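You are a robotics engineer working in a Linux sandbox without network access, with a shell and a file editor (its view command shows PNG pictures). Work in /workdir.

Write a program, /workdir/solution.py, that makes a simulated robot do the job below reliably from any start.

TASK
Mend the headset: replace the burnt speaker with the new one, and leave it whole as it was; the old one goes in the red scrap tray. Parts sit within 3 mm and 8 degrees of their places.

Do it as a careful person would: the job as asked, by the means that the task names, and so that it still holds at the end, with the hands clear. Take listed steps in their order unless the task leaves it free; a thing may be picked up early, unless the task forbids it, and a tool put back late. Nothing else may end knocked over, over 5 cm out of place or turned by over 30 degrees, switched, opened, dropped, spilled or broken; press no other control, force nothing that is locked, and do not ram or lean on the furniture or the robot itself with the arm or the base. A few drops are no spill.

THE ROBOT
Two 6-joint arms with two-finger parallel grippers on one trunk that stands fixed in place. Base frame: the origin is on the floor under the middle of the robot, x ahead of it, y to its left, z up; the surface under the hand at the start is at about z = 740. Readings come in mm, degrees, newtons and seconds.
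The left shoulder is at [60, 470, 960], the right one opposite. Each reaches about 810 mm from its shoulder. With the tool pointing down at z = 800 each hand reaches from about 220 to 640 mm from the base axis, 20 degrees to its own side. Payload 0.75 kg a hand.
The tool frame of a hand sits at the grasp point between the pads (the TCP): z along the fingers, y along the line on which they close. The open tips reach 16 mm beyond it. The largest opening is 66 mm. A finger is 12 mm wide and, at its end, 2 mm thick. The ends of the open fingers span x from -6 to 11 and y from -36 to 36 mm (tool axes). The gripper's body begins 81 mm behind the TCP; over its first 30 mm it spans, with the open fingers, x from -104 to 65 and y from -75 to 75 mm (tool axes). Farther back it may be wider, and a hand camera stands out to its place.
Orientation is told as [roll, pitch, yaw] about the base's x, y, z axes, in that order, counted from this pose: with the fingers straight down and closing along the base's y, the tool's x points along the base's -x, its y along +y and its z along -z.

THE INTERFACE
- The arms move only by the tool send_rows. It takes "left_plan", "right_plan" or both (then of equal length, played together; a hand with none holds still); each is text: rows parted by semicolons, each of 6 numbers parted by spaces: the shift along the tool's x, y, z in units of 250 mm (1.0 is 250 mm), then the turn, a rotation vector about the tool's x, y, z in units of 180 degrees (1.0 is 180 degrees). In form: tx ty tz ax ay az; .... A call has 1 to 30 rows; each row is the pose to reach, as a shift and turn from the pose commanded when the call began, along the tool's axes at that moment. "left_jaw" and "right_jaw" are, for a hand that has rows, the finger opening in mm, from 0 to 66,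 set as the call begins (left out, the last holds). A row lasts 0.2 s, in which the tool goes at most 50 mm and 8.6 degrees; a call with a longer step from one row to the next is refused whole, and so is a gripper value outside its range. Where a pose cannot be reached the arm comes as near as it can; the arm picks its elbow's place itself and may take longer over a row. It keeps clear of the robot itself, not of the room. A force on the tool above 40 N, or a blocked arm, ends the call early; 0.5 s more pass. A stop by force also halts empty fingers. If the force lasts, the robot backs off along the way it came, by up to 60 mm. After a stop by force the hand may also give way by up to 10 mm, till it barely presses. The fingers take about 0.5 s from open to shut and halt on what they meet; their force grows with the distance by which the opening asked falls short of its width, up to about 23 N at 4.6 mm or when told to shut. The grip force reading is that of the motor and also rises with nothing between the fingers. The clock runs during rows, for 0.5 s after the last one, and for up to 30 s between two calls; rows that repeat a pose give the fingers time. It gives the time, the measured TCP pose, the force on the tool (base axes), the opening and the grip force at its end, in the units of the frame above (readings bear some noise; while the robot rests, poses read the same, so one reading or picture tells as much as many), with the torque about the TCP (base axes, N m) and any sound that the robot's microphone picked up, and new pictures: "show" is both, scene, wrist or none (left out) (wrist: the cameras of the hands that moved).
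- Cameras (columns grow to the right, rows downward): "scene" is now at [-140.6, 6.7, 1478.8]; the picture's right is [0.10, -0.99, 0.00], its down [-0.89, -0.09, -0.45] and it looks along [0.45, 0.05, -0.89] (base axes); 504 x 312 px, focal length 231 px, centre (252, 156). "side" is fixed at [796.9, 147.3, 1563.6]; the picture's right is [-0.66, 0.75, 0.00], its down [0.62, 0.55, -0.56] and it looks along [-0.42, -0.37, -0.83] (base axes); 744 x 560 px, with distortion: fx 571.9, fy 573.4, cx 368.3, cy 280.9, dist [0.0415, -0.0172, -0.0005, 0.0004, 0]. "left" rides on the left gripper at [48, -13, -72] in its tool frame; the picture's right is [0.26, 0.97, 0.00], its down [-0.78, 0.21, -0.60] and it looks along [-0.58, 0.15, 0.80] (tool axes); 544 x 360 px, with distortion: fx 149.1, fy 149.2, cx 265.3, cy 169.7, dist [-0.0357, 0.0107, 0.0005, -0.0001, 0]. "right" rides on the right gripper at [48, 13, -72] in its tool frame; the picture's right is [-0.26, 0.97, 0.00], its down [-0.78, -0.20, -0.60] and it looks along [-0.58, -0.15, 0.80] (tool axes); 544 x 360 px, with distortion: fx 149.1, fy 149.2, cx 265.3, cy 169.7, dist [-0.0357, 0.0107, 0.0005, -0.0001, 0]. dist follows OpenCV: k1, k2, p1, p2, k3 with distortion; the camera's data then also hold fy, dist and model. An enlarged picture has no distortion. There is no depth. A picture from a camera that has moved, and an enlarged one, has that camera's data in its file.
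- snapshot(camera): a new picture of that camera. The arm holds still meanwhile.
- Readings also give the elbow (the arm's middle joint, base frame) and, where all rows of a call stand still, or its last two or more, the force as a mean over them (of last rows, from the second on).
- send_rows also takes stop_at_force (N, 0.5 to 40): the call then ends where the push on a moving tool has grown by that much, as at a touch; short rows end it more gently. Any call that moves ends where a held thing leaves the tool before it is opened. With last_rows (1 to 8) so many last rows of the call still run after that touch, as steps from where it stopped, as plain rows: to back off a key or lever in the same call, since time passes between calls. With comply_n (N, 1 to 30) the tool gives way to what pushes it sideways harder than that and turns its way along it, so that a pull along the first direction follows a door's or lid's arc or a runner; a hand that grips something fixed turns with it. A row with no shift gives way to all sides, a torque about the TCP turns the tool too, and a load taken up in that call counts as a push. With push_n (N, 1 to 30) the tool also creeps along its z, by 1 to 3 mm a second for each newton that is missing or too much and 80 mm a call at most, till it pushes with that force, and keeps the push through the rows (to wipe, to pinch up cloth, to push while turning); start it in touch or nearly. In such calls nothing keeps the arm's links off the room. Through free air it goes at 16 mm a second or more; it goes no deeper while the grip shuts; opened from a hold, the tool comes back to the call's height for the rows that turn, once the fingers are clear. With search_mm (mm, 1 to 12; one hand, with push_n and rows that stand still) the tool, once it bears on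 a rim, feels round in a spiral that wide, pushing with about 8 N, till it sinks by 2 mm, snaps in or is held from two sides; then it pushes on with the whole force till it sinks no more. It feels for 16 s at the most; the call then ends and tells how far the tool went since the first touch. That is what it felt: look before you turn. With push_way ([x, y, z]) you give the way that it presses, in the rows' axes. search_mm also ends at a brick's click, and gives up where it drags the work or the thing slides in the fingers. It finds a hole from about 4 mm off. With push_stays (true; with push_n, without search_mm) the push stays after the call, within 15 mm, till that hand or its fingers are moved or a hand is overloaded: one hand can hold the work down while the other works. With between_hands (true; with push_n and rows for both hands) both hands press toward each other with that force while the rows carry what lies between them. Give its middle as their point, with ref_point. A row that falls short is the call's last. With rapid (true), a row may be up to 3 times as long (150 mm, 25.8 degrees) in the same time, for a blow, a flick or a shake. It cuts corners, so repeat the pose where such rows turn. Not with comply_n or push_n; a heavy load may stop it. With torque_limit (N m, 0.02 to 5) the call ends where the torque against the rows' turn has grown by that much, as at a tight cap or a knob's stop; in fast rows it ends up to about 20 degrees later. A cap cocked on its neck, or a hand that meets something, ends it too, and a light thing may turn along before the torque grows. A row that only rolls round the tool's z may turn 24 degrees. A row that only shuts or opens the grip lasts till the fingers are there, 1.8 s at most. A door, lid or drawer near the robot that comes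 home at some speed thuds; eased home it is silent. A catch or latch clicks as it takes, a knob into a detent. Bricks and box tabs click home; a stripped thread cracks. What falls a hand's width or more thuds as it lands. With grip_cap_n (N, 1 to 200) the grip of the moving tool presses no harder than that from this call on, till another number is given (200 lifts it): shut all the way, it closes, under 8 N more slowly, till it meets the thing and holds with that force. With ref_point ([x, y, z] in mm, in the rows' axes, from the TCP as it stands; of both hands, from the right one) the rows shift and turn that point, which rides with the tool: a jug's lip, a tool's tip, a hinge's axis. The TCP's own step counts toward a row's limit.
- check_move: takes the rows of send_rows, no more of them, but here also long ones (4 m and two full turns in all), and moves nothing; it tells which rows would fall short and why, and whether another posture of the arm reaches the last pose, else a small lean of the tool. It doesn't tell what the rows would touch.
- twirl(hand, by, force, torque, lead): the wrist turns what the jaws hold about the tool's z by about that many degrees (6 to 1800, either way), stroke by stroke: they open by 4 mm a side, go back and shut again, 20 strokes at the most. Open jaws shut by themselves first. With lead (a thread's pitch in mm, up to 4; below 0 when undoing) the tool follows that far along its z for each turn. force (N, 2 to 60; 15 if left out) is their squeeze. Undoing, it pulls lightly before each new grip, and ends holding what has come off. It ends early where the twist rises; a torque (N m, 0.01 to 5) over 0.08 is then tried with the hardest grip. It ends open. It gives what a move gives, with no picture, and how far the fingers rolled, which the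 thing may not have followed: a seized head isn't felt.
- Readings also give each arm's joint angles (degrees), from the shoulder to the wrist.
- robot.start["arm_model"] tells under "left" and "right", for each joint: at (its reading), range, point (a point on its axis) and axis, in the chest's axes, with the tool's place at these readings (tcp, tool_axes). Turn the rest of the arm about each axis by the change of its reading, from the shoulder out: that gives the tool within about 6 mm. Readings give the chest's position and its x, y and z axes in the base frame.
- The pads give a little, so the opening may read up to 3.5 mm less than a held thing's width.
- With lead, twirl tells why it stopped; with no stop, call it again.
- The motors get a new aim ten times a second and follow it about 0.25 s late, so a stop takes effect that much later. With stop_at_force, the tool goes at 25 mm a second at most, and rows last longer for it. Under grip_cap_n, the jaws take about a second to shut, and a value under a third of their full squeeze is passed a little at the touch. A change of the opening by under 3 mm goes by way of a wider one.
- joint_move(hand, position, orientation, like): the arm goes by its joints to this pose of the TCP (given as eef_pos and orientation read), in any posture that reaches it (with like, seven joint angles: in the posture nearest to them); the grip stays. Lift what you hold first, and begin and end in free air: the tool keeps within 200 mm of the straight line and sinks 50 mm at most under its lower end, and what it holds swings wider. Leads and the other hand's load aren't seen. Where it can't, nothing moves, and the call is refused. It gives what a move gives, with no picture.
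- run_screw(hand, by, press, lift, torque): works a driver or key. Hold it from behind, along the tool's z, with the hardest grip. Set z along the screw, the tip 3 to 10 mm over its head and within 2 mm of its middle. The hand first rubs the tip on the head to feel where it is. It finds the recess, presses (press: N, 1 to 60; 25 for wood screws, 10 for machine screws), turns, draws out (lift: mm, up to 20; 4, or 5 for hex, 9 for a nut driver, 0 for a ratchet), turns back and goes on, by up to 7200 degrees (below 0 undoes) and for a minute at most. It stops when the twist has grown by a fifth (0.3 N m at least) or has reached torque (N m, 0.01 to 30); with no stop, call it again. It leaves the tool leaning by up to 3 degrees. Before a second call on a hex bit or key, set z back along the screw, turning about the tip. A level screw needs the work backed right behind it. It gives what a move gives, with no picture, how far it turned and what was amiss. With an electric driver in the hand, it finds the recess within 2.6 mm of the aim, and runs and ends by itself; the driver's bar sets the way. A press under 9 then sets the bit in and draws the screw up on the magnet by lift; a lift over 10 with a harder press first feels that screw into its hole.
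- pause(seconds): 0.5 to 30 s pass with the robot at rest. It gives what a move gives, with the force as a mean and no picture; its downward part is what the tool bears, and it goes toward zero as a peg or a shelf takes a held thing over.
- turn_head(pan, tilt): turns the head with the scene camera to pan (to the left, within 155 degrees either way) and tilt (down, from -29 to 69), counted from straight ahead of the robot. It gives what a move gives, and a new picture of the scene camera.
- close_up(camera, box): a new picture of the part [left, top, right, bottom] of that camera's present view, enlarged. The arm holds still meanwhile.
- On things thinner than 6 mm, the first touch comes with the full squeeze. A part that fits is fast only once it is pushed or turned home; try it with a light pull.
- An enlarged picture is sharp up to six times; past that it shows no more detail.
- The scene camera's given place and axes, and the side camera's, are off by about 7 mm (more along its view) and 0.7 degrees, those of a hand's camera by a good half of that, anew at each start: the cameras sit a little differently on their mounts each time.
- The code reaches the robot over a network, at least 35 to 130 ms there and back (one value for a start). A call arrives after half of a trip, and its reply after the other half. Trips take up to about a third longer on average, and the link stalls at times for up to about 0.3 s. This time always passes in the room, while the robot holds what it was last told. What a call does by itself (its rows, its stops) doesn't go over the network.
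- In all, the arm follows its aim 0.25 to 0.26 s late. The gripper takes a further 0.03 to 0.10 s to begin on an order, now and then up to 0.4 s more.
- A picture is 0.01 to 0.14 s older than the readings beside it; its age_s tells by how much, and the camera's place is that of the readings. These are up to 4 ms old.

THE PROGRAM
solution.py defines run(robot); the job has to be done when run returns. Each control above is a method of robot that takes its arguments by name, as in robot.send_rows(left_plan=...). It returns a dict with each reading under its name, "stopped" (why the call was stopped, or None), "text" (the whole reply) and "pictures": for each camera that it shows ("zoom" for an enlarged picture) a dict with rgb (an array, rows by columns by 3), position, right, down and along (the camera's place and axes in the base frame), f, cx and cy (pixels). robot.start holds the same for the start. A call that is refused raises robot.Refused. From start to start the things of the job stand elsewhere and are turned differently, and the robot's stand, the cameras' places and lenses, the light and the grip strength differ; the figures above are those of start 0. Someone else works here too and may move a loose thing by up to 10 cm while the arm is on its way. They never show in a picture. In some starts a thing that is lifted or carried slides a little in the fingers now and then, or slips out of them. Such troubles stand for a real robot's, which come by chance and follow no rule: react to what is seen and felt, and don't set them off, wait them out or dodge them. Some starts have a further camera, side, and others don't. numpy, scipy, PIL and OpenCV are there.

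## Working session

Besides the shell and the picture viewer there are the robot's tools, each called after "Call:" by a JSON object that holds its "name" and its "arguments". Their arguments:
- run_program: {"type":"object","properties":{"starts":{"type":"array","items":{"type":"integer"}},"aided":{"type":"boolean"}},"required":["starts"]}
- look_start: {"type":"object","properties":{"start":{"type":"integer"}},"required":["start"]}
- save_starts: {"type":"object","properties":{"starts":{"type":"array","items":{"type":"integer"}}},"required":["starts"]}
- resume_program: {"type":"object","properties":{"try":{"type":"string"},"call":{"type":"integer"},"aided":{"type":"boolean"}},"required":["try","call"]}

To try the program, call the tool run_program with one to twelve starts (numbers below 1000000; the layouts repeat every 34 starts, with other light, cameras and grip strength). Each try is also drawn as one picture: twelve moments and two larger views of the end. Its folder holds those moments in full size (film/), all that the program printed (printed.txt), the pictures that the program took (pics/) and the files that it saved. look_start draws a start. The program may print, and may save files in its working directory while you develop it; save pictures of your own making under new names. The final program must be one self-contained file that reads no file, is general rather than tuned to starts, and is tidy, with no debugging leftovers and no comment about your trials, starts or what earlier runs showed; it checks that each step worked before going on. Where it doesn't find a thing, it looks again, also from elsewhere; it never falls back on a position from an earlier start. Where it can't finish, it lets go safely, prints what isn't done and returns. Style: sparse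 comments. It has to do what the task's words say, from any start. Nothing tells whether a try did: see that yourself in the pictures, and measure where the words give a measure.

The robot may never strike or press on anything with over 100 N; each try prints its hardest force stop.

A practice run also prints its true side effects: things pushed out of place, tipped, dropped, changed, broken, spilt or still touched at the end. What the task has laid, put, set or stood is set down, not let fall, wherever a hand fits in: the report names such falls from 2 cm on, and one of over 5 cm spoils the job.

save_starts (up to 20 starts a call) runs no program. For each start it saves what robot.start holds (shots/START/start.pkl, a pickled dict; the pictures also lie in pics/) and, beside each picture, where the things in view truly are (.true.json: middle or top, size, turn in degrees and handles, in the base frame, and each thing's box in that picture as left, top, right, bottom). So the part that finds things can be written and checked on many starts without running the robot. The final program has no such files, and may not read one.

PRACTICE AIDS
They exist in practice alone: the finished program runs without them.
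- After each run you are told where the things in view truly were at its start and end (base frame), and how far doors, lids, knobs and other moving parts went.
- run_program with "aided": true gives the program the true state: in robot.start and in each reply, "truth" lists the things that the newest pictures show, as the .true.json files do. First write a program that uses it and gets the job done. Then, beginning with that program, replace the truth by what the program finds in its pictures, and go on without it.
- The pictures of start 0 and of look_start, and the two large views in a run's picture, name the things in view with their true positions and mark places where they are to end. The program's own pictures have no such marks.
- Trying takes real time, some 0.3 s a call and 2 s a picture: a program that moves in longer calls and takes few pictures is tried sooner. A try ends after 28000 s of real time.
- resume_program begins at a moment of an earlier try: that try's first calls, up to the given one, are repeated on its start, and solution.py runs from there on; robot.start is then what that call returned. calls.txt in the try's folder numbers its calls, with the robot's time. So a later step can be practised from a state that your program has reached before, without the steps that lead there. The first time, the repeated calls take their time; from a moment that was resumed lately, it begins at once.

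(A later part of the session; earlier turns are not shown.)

```bash
cd /workdir && ls && wc -l src/*.py
```

```text
__pycache__
acc.py
an20.py
an21.py
bak
bias.pkl
bias.py
bias2.py
blk.py
cal.py
dev.py
devrun.py
e1.py
e2.py
e3.py
e45.py
e46.py
e47.py
ed.py
ev.py
ev.sh
exp_pad.py
g1.py
g2.py
gk.py
inj_pins.py
ins.py
jump.npy
jump.py
jump2.py
jump3.py
jump4.py
lg.sh
lk.py
ls.sh
lsv.py
mont.py
mounts008.pkl
mv.py
mv2.py
mv3.py
mv4.py
old
ov.py
ov2.py
p1.py
p2.py
pics
pj.py
pj2.py
plot.py
pulls.py
q1.py
relook.py
resid.py
ring.pkl
ring.py
ring2.py
rp.py
runs
sh2.py
shots
show.py
showlook.py
shp.py
snd.py
snd2.py
snd3.py
solution.py
src
start0
stub.py
t1.py
t10.py
t11.py
t12.py
t2.py
t3.py
t3b.py
t4.py
t5.py
t6.py
t7.py
t8.py
t9.py
t_beam.py
t_ci.py
t_ci2.py
t_pl.py
t_pl2.py
t_plan.py
t_scr.py
tl.py
tools_list.py
tplan.py
unseen.py
  259 src/a_base.py
  125 src/b_board.py
  288 src/c_hand.py
  205 src/d_parts.py
  127 src/e_plan.py
  927 src/f_job.py
 1931 total
```

```bash
cd /workdir && cat src/f_job.py
```

```text
# ---------------------------------------------------------------- the job

# How far (mm and degrees) a known thing may seem off after a long move, and after a short one.
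WIDE, NARROW = vec(3, 3, 3, 2, 2, 2.5), vec(.8, .8, .8, .5, .5, .6)
STAND_OFF = 20.


class Lost(Trouble):
    def __str__(self):
        return 'a part is not in the fingers, or not where it was thought to be'


class Job:
    def __init__(self, robot):
        self.robot = robot
        self.hands = [Hand(robot, side) for side in ('left', 'right')]
        self.cup, self.rack = Pose(UP * CUP_Z, np.eye(3)), Pose(RACK, np.eye(3))
        self.pad = Part('ear pad', PAD, 44, 26, 13 * UP, 13, 16, 32, 2, snaps=True, tone=-1, fair=.4, good=.63)
        self.screen = Part('dust screen', SCREEN, 27.5, 7, 10 * UP, 6, 55, 66, -1.8, snaps=True)
        self.pins = [Part('pin', PIN, 4.5, 19, corner + 2.5 * UP, 9.7, 9, 18, 3.7, snaps=True, spins=True,
                          tone=1, fair=.58, good=.93, within=.6)
                     for corner in CORNERS]
        self.plate = Part('plate', PLATE, 39, 12, 6 * UP, 10.5, 51, 62, 0, turns=(0, -60, 60), within=.6)
        self.gasket = Part('gasket', GASKET, 23, 7, 7 * UP, 4.5, 46, 57, -1.5, ahead=.9)
        self.old = Part('burnt speaker', SPEAKER, 20, 14, UP, 6, 40, 51, 1.2, spins=True, tone=-1)
        self.new = Part('new speaker', SPEAKER, 20, 14, UP, 6, 40, 51, 1.2, spins=True, tone=1)
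        self.new.where = 'unknown'
        for pin in self.pins:
            pin.forms = [pin.like(shape=LYING_PIN, height=9, hold=-3.7, snaps=False, spins=False, lie=0,
                                  turns=range(0, 360, 30)),
                         pin.like(shape=FLIPPED_PIN, height=9, hold=-2, snaps=False)]
        self.parts = [self.pad, self.screen, *self.pins, self.plate, self.gasket, self.old, self.new]
        self.head = self.head_turn = self.tray = self.holding = self.held = self.last_place = None
        self.slots, self.perch, self.searches = {}, vec(1, 1, 14), 0
        self.approach, self.misses = None, []

    # ------------------------------------------------------------ what is where

    def seat(self, part):
        return shifted(self.cup, part.seat)

    def slot(self, pin):
        return shifted(self.rack, RACK_HOLES[self.slots[pin]])

    def things(self, but=None):
        blocks = [(*self.cup.p[:2], 41.5, self.cup.p[2])]
        if self.tray is not None:
            blocks += [(*(self.tray + 50 * u)[:2], 9, self.tray[2] + 16) for u in SPOKES[::3]]
        for part in self.parts:
            if part is self.plate and part is not but:
                x, y, _, top = part.block()
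                blocks += [(x, y, 25.5, top), (x, y, 39, top - 9.5)]
            elif part is not but and part.where not in ('unknown', 'upset'):
                blocks.append(part.block())
        return np.r_[HEADSET, blocks]

    def blocks(self, but=None):
        return np.r_[self.things(but), RACK_BLOCKS]

    def look(self, hand, afresh=False):
        """Let the hand learn where it is; if in doubt, first from higher up, where it sees more."""
        def look():
            return hand.look(self.things(self.holding), self.holding and self.holding.rim(self.held))
        view, (p, R) = look(), hand.pose()
        if (afresh or hand.agree < AGREED) and p[2] < 850:
            hand.go(vec(*p[:2], 880), R, straight=True)
            look()
            self.rack = Pose(RACK + UP, np.eye(3))
            self.set_cup(Pose(UP * (CUP_Z + 2), np.eye(3)))
            hand.go(p + 10 * UP, R)
            view = look()
        return view

    def set_cup(self, pose):
        self.cup = pose
        for part in self.parts:
            if part.where in ('cup', 'rack'):
                part.pose = self.seat(part) if part.where == 'cup' else self.slot(part)

    def see_cup(self, view, doubt, front=()):
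        """Measure the cup by its face, or by the plate on it."""
        front = list(front)
        for part in self.parts:
            if part.where == 'cup' and part is not self.plate:
                front.append((part.shape[:2] if part in self.pins else part.shape, part.pose))
            elif part.where == 'cup':
                pose, share = fit(PLATE, view, part.pose, doubt, front)
                pose = shifted(pose, -part.seat)
                break
        else:
            pose, share = fit(CUP, view, self.cup, doubt, front)
        if share > .5:
            self.set_cup(pose)
        return share > .5

    def see_cradle(self, view, front):
        pose, share = fit(CRADLE, view, Pose(self.cup.p - self.perch, np.eye(3)), (2.5, 2.5, 2.5, .4, .4, .1),
                          [*front, (CUP_BODY, self.cup)])
        return pose.p if share > .6 else None

    def track_cup(self, view, _, front):
        """Under a wide part the cup is hidden, but the cradle in which it lies is not."""
        cradle = self.see_cradle(view, front)
        if cradle is not None:
            self.set_cup(Pose(cradle + self.perch, self.cup.R))
        return cradle is not None

    def see_rack(self, view, doubt, front=()):
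        pins = [pin for pin in self.pins if pin.where == 'rack']
        shape = pin_heads(RACK_HOLES[[self.slots[pin] for pin in pins]]) + RACK_TOP
        pose, share = fit(shape, view, self.rack, doubt * vec(.7, 1, .7, .4, .4, .4), front)
        if share > .5:
            self.rack = pose
            for pin in pins:
                pin.pose = self.slot(pin)
        return share > .5

    def hole_filled(self, view, pin):
        middle = self.slot(pin).p
        hole, around = (np.median(sample(view.rgb[..., 0], view.project(middle + SPOKES * r))) for r in (1, 3.9))
        return hole > .65 * around

    def rests(self, part, P):
        """The ways in which a part may lie about there: on the cup, against it or beside it; a pin, on anything."""
        if part.radius < 5:
            blocks = self.blocks()
            tops = np.sort(np.r_[ground(P + 20 * SPOKES[::18]), blocks[np.linalg.norm(blocks[:, :2] - P[:2], axis=1) < blocks[:, 2] + 20, 3]])
            for top in tops[np.diff(tops, prepend=0) > 4]:
                yield Pose(vec(P[0], P[1], top + part.height / 2), np.eye(3))
            return
        away = (P - self.cup.p) * (1, 1, 0)
        top = max([other.block()[3] for other in self.parts if other.where == 'cup'] + [self.cup.p[2]])
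        if norm(away) < 45:
            for sunk in (0, 8):
                yield Pose(vec(P[0], P[1], top + part.height / 2 - sunk), np.eye(3))
        if 35 < norm(away) < 45 + part.radius:
            yield Pose(vec(P[0], P[1], (top + BOARD_Z + part.height) / 2), rot(np.cross(UP, unit(away)) * 22))
        if norm(away) > 25 + part.radius:
            yield from resting(P, part.height)

    def plausible(self, part, view, pose):
        """Whether that is no other thing: it stands free, in plain view, and is as white or as dark as the part."""
        others = np.array([HEADSET[1]] + [other.block() for other in self.parts if other is not part and (
            other.where in ('loose', 'rack') or other.where == 'cup' and other.radius == part.radius)])
        others = others[(others[:, 2] < 5) | (part.radius > 5)]
        apart = np.linalg.norm(others[:, :2] - pose.p[:2], axis=1)
        if part.radius < 5:
            tops = view.project(others[:, [0, 1, 3]] - 4.5 * UP)
            apart = np.linalg.norm(tops - view.project(pose.p), axis=1) / view.scale(pose.p)
        plain = view.shows(view.project(part.rim(pose))).mean() > .6 and toned(part, view, pose)[0]
        return (apart > .6 * (others[:, 2] + part.radius)).all() and (plain or part.where != 'unknown')

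    def match(self, part, view, near):
        """Fit a loose part whose tilt and turn are not well known; gives the share of its edges found, and its pose."""
        guesses = [near]
        for p, R in self.rests(part, near.p):
            guesses.append(Pose(view.on_plane(view.project(near.p), p[2])[0], R @ rot([0, 0, level(near.R)[1]])))
        best = 0, near
        for guess in itertools.chain(*zip(*map(part.turned, guesses))):
            pose, share = fit(part.shape, view, guess, part.doubt(4))
            share -= angle_between(pose.R[:, 2], guess.R[:, 2]) / 250
            if share > best[0] + .02 and self.plausible(part, view, pose):
                best = share, pose
            if best[0] > part.good:
                break
        return best

    def identify(self, part, view):
        share, pose = self.match(part, view, part.pose)
        if share > part.fair:
            part.pose = pose
        return share > part.fair

    def hunt(self, forms, view, zoom, middle, half):
        """Search a view for these forms of a part, and check the likeliest places in enlarged pictures."""
        found, tried, results = [], [], [(forms[0].fair, None, None)]
        for form in forms:
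            turn = rot([0, 0, level(form.pose.R)[1]])
            poses = [Pose(p, R @ turn) for cell in grid(half, (40, 40))
                     for p, R in self.rests(form, np.r_[cell + middle[:2], 0])]
            found += [(share, pose) for pose, share in search(form, view, poses)
                      if share > .35 and self.plausible(form, view, pose)]
        for _, pose in sorted(found, key=lambda result: -result[0]):
            if len(tried) < 4 and all(norm(view.project(pose.p) - uv) > 15 * view.scale(pose.p) for uv in tried):
                tried.append(view.project(pose.p))
                close = zoom(forms[0].rim(pose, 12))
                results += [(*self.match(form, close, pose), form) for form in forms]
                if max(result[0] for result in results) > forms[0].good - .08:
                    break
        _, pose, form = max(results, key=lambda result: result[0])
        if form:
            form.pose, form.where = pose, 'loose'
        return form

    def in_cup(self, hand, pin):
        """Whether a loose pin stands in its hole of the cup."""
        view = hand.zoom(pin.rim(self.seat(pin), 26))
        self.see_cup(view, WIDE)
        pose, share = fit(PIN[:2], view, shifted(self.seat(pin), 4 * UP), (.8, .8, 3.5, 6, 6, .1))
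        if share > .62 and toned(pin, view, pose)[0]:
            pin.where, pin.pose = 'loose', pose
            return True
        return False

    def in_hole(self, hand, view, pin):
        """Whether a lost pin stands in its hole, in the rack or in the cup."""
        pin.where, pin.pose = 'rack', self.slot(pin)
        if view.shows(view.project(pin.pose.p)) and self.measure(hand, pin):
            return True
        pin.where = 'unknown'
        return view.shows(view.project(self.seat(pin).p)) and self.in_cup(hand, pin)

    def head_zoom(self, P):
        view = View(self.robot.close_up(camera='scene', box=self.head.box(P))['pictures']['zoom'], self.head.gain)
        return view.at(self.head.p, self.head_turn @ view.R)

    def overviews(self, head=True):
        """Pictures of the whole workplace with a way to enlarge them: from the head, then from the hands."""
        self.withdraw()
        for y in (-200, 110) * head:
            yield self.head_zoom(vec(-25, y, BOARD_Z) + SPOKES * (160, 200, 0)), self.head_zoom
        for hand, y in zip(self.hands[::-1] * 2, (-270, 190, -100, 30)):
            self.travel(hand, self.station(hand, vec(-20, y, 0)))
            yield self.look(hand), hand.zoom

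    def locate(self, part, hand=None):
        """Find the part, right way up or upset: first about its last place, each time from elsewhere."""
        forms, is_pin = [part, *part.forms], part in self.pins

        def found(*field):
            form = self.hunt(forms, *field)
            if form:
                part.where, part.upset = 'loose' if form is part else 'upset', form
            return form
        for form in forms:
            form.where = 'unknown'
        for _ in range(4 * bool(hand)):
            self.searches += 1
            self.travel(hand, self.station(hand, self.last_place + 35 * heading(137 * self.searches), 835))
            view = self.look(hand)
            if is_pin and self.in_hole(hand, view, part) or found(view, hand.zoom, self.last_place, (120, 120)):
                return
        if not any(found(view, zoom, vec(-10, -40, 0), (200, 360)) for view, zoom in self.overviews(not is_pin)):
            raise Trouble('the %s is nowhere to be seen' % part.name)

    def locate_tray(self):
        for view, _ in self.overviews():
            tray, _ = find_tray(view, (0, -40), (200, 400))
            if tray is not None:
                self.tray = tray
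                return
        raise Trouble('the scrap tray is nowhere to be seen')

    def survey(self):
        self.withdraw()
        for pan, tilt in ((0, 60), (0, 50), (15, 55), (-15, 55), (0, 40)):
            view = View(self.robot.turn_head(pan=pan, tilt=tilt)['pictures']['scene'])
            found = find_board(view)
            if found:
                break
        else:
            raise Trouble('the board with the headset is nowhere to be seen')
        board, self.head = found
        self.head_turn = self.head.R @ view.R.T
        for hand in self.hands:
            hand.board = board
        self.locate_tray()
        self.locate(self.new)

    # ------------------------------------------------------------ moving about

    def station(self, hand, P, z=860):
        """A pose high over this place."""
        arm = (P - hand.shoulder()) * (1, 1, 0)
        return Pose((hand.shoulder() + unit(arm) * min(norm(arm), 1400 - z)) * (1, 1, 0) + z * UP, tool(bearing(arm)))

    def withdraw(self, but=None):
        for hand, side in zip(self.hands, (1, -1)):
            if hand.out and hand is not but:
                p, R = hand.pose()
                if p[2] < 850:
                    hand.go(vec(p[0], p[1], 850), R, straight=True)
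                hand.go(*compose(inverse(hand.board), Pose(vec(300, side * 430, 930), tool(-15 * side))))
                hand.out = False

    def enter(self, hand, P):
        """Bring a hand from its rest to the board, and let it learn where it is."""
        self.withdraw(but=hand)
        hand.out = True
        for x, y in ((0, 0), (-50, 0), (30, 60), (30, -60)):
            if not hand.known:
                hand.go(*self.station(hand, vec(x, y, 0), 920))
                if hand.calibrate():
                    self.look(hand)
        if not hand.known:
            raise Trouble('the %s hand does not see the board' % hand.side)
        hand.go(*self.station(hand, P))
        self.look(hand)

    def check_hold(self, hand):
        part = self.holding
        if part:
            part.pose = compose(hand.pose(), self.held)
            self.last_place = part.pose.p
            if hand.dropped or hand.gap < .5 * part.width:
                raise Lost

    def travel(self, hand, pose):
        """Go there over whatever lies between, no higher than need be."""
        if not hand.out:
            self.enter(hand, pose.p)
        start, q = hand.pose(), hand.reach(*pose)
< truncated lines 315-608 >
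...3 + 137 * attempt))[:2]
            if not self.close_in(hand, over, part.within, judge):
                find_goal(True)
                if not self.close_in(hand, over, part.within, judge):
                    raise Trouble('the %s gets out of sight' % where)
            home = Pose(vec(*hand.pose(hand.landed).p[:2], (over().p - clear)[2]), hand.pose().R)
            if part is self.plate:
                self.lower(hand, home.p[2] + 1, 3, 3)
            else:
                short = self.lower(hand, home.p[2] - 1.5, 3, 6.5 if is_pin else 4) - 1.5
            if 'snap' in hand.heard or part is self.pad:
                break
            if is_pin:
                # Held deep, a pin is in once the fingertips touch down.
                tips = hand.pose().p[2] - 5 * abs(home.R[2, 0]) - goal_of(part).p[2]
                inside = short < (6.5 if catch else 4) or short < 7 and tips < 2
            else:
                miss = off()
                inside = miss[2] < (part.depth - 2 if catch else 4 if part is self.plate else 2) and norm(miss[:2]) < 2.5
            if inside and catch:
                self.work(hand, Pose(home.p - 4 * UP, home.R), -1, 12)
                if is_pin and attempt < 4 and 'snap' not in hand.heard:
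                    inside = hand.pose().p[2] - home.p[2] < 1.5
            if inside:
                break
        else:
            if is_pin or part is self.plate:
                self.rise(hand, [part.depth, part.depth + 10])
                return False
        for _ in range(3 * (part is self.plate)):
            if norm(miss[:2]) > .55:
                hand.glide(-.8 * miss * (1, 1, 0))
                miss = off()
        if part is self.gasket and angle_between(part.pose.R[:, 2], self.cup.R[:, 2]) > 4:
            # It rides on the speaker's rim, and drops over it once it is moved toward its high side.
            hand.glide(1.3 * unit((self.cup.R - part.pose.R)[:, 2] * (1, 1, 0)))
        part.where, part.pose = where, goal_of(part)
        self.release(hand, part)
        return True

    def press(self, hand, part):
        """Press a part home with the fingertips."""
        R = hand.pose().R
        p = shifted(self.seat(part), UP * part.height / 2).p - R @ vec(4.5 * np.sign(-R[2, 0]), 0, 0)
        over = Pose(p + 9 * UP, R)
        self.stand_off(hand, over)
        hand.grip({self.pad: 66, self.screen: 30}.get(part, 0))
        self.close_in(hand, lambda: over, .8)
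        self.lower(hand, p[2])
        self.work(hand, Pose(p - 4 * UP, R), -1, 24)
        self.rise(hand, [6, 18])
        hand.grip(part.opening)

    def seated(self, hand, part, slack=0.):
        """Whether a close picture shows the part in its place; if not, it counts as loose."""
        view = hand.zoom(part.rim(margin=26 if part in self.pins else max(52 - part.radius, 12)))
        part.where = 'loose'
        shape = PIN[:2] if part in self.pins else PAD_ON_CUP if part is self.pad else part.shape
        part.pose, share = fit(shape, view, part.pose, (1.5, 1.5, 2.5, 4, 4, 3 if part is self.plate else .1))
        front = [(shape, part.pose)]
        if part.radius > 30:
            self.track_cup(view, WIDE, front)
        elif any(self.see_cup(view, doubt, front) for doubt in (2 * NARROW, WIDE)):
            cradle = self.see_cradle(view, front)
            if cradle is not None:
                self.perch = self.cup.p - cradle
        p, R = compose(inverse(self.seat(part)), part.pose)
        aside = norm(p[:2]) + (.5 + .5 * abs(wrap(level(R)[1], 90))) * (part is self.plate)
        if part.snaps and 'snap' in hand.heard or (share > .4 and aside < 2 + slack and p[2] < 1.5 + slack + part.snaps
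                                                   and angle_between(R[:, 2], UP) < 2.5 + slack + 4 * part.snaps):
            part.where = 'cup'
            self.set_cup(shifted(part.pose, -part.seat) if part is self.plate else self.cup)
        return part.where == 'cup'

    def inspect(self, part):
        hand = self.plan(part, self.seat(part)).hand or self.hands[0]
        self.travel(hand, self.station(hand, self.cup.p, 805))
        hand.grip(66)
        hand.heard = ''
        self.look(hand)
        return self.seated(hand, part, .3)

    # ------------------------------------------------------------ the steps

    def carry(self, part, goal_of, finish):
        """Take a part and finish with it, finding it again wherever it gets lost."""
        self.last_place = part.pose.p
        for attempt in range(16):
            try:
                if part.where == 'upset':
                    self.right(part)
                    if part.where == 'rack' and finish == self.to_rack:
                        return
                elif finish(*self.pick(part, lambda goal=goal_of(): self.plan(part, goal))):
                    return
            except Lost:
                self.recover(part, attempt)
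            except Trouble:
                if attempt > 5:
                    raise
                self.park()
                self.recover(part, attempt)
        raise Trouble('the %s does not stay in the fingers or in its place' % part.name)

    def park(self):
        """Set down what is held, on a free place."""
        for hand in self.hands:
            if hand.out and self.holding:
                with contextlib.suppress(Lost):
                    self.rise(hand, [10])
                    self.set_down(hand, self.parking(self.holding, [hand]))

    def recover(self, part, attempt):
        """Get the hand clear and look for the part again."""
        stays = part.where in ('cup', 'rack') and (self.holding or attempt % 2 == 0)
        self.misses += [self.approach] * bool(self.approach)
        opening, self.holding = (self.holding or part).opening, None
        hand = min(self.hands, key=lambda hand: (not hand.out, norm(hand.shoulder() - self.last_place)))
        if hand.gap < opening - 4:
            hand.grip(opening)
        p, R = hand.pose()
        hand.go(vec(p[0], p[1], max(p[2], 835)), R, straight=True)
        hand.grip(66)
        if stays:
            part.pose = self.seat(part) if part.where == 'cup' else self.slot(part)
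            self.look(hand)
        else:
            self.locate(part, hand)

    def topple(self, pin):
        """Bring a pin that stands on its head to a free place, and push it over."""
        goal = self.parking(pin, room=32)
        hand, goal = self.pick(pin, lambda: self.plan(pin, goal))
        self.set_down(hand, goal)
        hand.glide(-10 * UP)
        for _ in range(3):
            hand.glide(8 * hand.pose().R[:, 1])
        raise Lost

    def right(self, part):
        """Turn an upset part the right way up, or else lay it where that can be done."""
        upset = part.upset
        if upset.shape is FLIPPED_PIN:
            self.topple(upset)
        options = [(self.plan_swing(part, upset).cost, None, None)]
        forms = [upset] + [upset.like(width=19, opening=36, lie=90)] * (part in self.pins)
        for hands in (self.hands[:1], self.hands[1:], self.hands) * bool(options[0][0] > 10):
            for yaw in range(0, 360, 40):
                goal = Pose(self.parking(upset, hands, 30).p, rot([0, 0, yaw]))
                after = min(self.plan_swing(part, upset.like(pose=goal)).cost, 40)
                options += [(self.plan(form, goal).cost + after + form.width / 3, form, goal) for form in forms]
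        _, form, goal = min(options, key=lambda option: option[0])
        if form:
            self.set_down(*self.pick(form, lambda: self.plan(form, goal)))
            upset.pose = form.pose
            return
        hand, _ = self.pick(upset, lambda: self.plan_swing(part, upset))
        self.holding, self.held, part.where = part, compose(self.held, LAID), 'hand'
        self.swing_up(hand)
        self.to_rack(hand)

    def swing_up(self, hand):
        """Stand the held pin up: the board's far edge holds its tip while the hand draws back."""
        def upright():
            return bearing(-self.held.R[[2, 0], 2])

        def look():
            self.see_held(hand, hand.zoom(self.holding.rim(margin=8)))
            return shifted(self.held, -9.5 * UP)
        edge = BOARD_MIDDLE + (BOARD_SIZE[0] / 2, 245 if hand.side == 'left' else -240, -3)
        R = tool(0, np.clip(upright() - 42, 24, 36))
        self.stand_off(hand, Pose(edge + (18, 0, 12), R))
        self.look(hand)
        start = Pose(edge + (7, 0, 0) - R @ look().p, R)
        self.close_in(hand, lambda: start, 1.5)
        hand.grip(0, 3)
        for _ in range(26):
            tip = compose(hand.pose(), look()).p
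            if upright() < 27 or tip[0] < edge[0] - 8:
                break
            hand.glide(vec(-1.5, 0, np.clip((edge - tip)[2], -1, 2)))
        hand.grip(0, 25)
        hand.go(hand.pose().p + (4, 0, 0), R)
        self.rise(hand, [22])
        look()
        if not -5 < upright() < 42:
            self.set_down(hand, self.parking(self.holding, [hand]))
            raise Lost

    def parking(self, part, hands=None, room=24):
        """A free place on the board that these hands reach well; if none are given, the hand that reaches the part."""
        spots = grid((BOARD_SIZE / 2 - max(part.radius, 20) - 8) // 10 * 10, (10, 10)) + BOARD_MIDDLE[:2]
        blocks = np.r_[self.blocks(part), [(0, 0, 50, 0), (*LABEL[:2], 25, 0), (*RACK[:2] - (0, 40), 40, 0),
                                           (*RACK[:2] + (0, 40), 40, 0), (*self.tray[:2], 62, 0)]]
        free = (np.linalg.norm(spots[:, None] - blocks[:, :2], axis=-1) - blocks[:, 2]).min(1) - part.radius

        def far(hand, P):
            return ((np.linalg.norm(P - hand.shoulder()[:2], axis=-1) - 530 + 15 * (room - 24)).clip(0) / 30) ** 2
        if hands:
            cost = sum(far(hand, spots) for hand in hands)
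        else:
            cost = np.min([far(hand, part.pose.p[:2]) + far(hand, spots) for hand in self.hands], 0)
        origin, axes = self.hands[0].board
        cost = cost + ((BEAM_X + 115 - origin[0] - spots @ axes[0, :2]).clip(0) / 20) ** 2
        best = spots[(cost + np.linalg.norm(spots, axis=1) / 60 + ((room - free).clip(0) / 3) ** 2).argmin()]
        return Pose(vec(*best, BOARD_Z + part.height / 2), rot([0, 0, level(part.pose.R)[1]]))

    def lay_aside(self, part):
        def finish(hand, goal):
            self.set_down(hand, goal)
            return True
        self.carry(part, lambda: self.parking(part), finish)

    def rack_pins(self):
        costs = np.zeros((4, 4))
        for k, pin in enumerate(self.pins):
            blocks = self.blocks(pin)
            here = efforts(self.hands, pin, pin.pose, blocks)
            for hole in range(4):
                self.slots[pin] = hole
                there = efforts(self.hands, pin, self.slot(pin), blocks)
                costs[k, hole] = (here.min(-1) + there.min(-1)).min()
        order = min(itertools.permutations(range(4)), key=lambda holes: (costs[range(4), holes] ** 2).sum())
        self.slots = dict(zip(self.pins, order))
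        for pin in self.pins:
            self.carry(pin, lambda: self.slot(pin), self.to_rack)

    def to_rack(self, hand, goal=None):
        pin = self.holding
        if goal is None:
            turn = bearing(self.slot(pin).p - hand.shoulder()) - bearing(-hand.pose().R[:, 0])
            goal = Pose(self.slot(pin).p, rot([0, 0, level(pin.pose.R)[1] + turn]))
        if not self.insert(hand, goal, 'rack'):
            self.set_down(hand, self.parking(pin, [hand]))
            return False
        if not self.measure(hand, pin):
            pin.where = 'loose'
            raise Lost
        return True

    def scrap(self, part):
        def goal_of():
            return Pose(self.tray + UP * part.height / 2, np.eye(3))

        def finish(hand, goal):
            for _ in range(3):
                self.travel(hand, compose(Pose(goal_of().p + 35 * UP, goal.R), inverse(self.held)))
                tray, _ = find_tray(self.look(hand), self.tray[:2], (130, 130))
                if tray is None:
                    raise Trouble('the scrap tray is gone')
                moved_by, self.tray = norm(tray - self.tray), tray
                if moved_by < 12:
                    break
            self.set_down(hand, Pose(goal_of().p, goal.R))
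            return norm((part.pose.p - self.tray)[:2]) < 28
        self.carry(part, goal_of, finish)

    def put_back(self, part):
        def finish(hand, goal):
            if self.insert(hand, goal, 'cup'):
                if part.snaps and 'snap' not in hand.heard:
                    self.press(hand, part)
                self.seated(hand, part, .2 * attempt)
            elif part in self.pins:
                self.to_rack(hand)
            else:
                self.set_down(hand, self.parking(part, [hand]))
            return True
        for attempt in range(6):
            self.carry(part, lambda: self.seat(part), finish)
            if part.where == 'cup':
                return
            if part is self.plate or part is self.gasket and attempt:
                self.clear_cup(part)
            elif part.where == 'rack' and all(pin.where == 'rack' for pin in self.pins):
                self.clear_cup(self.plate)
                self.put_back(self.plate)
        raise Trouble('the %s does not go into its place' % part.name)

    def clear_cup(self, part):
        """Lay the part aside, and see to it that the one under it sits right."""
        if norm((part.pose.p - self.cup.p)[:2]) < 45 + part.radius:
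            self.lay_aside(part)
        under = self.gasket if part is self.plate else self.new
        if not self.inspect(under):
            self.put_back(under)

    def steps(self):
        yield 'find the headset, the tray and the new speaker', self.survey
        for part in (self.pad, self.screen):
            yield 'take off the ' + part.name, lambda part=part: self.lay_aside(part)
        yield 'pull the pins', self.rack_pins
        for part in (self.plate, self.gasket):
            yield 'take off the ' + part.name, lambda part=part: self.lay_aside(part)
        yield 'put the burnt speaker in the tray', lambda: self.scrap(self.old)
        for part in (self.new, self.gasket, self.plate, *self.pins[::-1], self.screen, self.pad):
            yield 'fit the ' + part.name, lambda part=part: self.put_back(part)

    def let_go(self):
        with contextlib.suppress(Trouble):
            self.park()
        for hand in self.hands:
            if hand.out and self.holding:
                hand.grip(60)
        try:
            self.withdraw()
        except Trouble as trouble:
            print('The hand is not clear: %s.' % trouble)


def run(robot):
    job = Job(robot)
    steps = list(job.steps())
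    try:
        while steps:
            steps[0][1]()
            steps.pop(0)
    except Trouble as trouble:
        print('Stopped: %s. Not done: %s.' % (trouble, '; '.join(name for name, _ in steps)))
    job.let_go()
```

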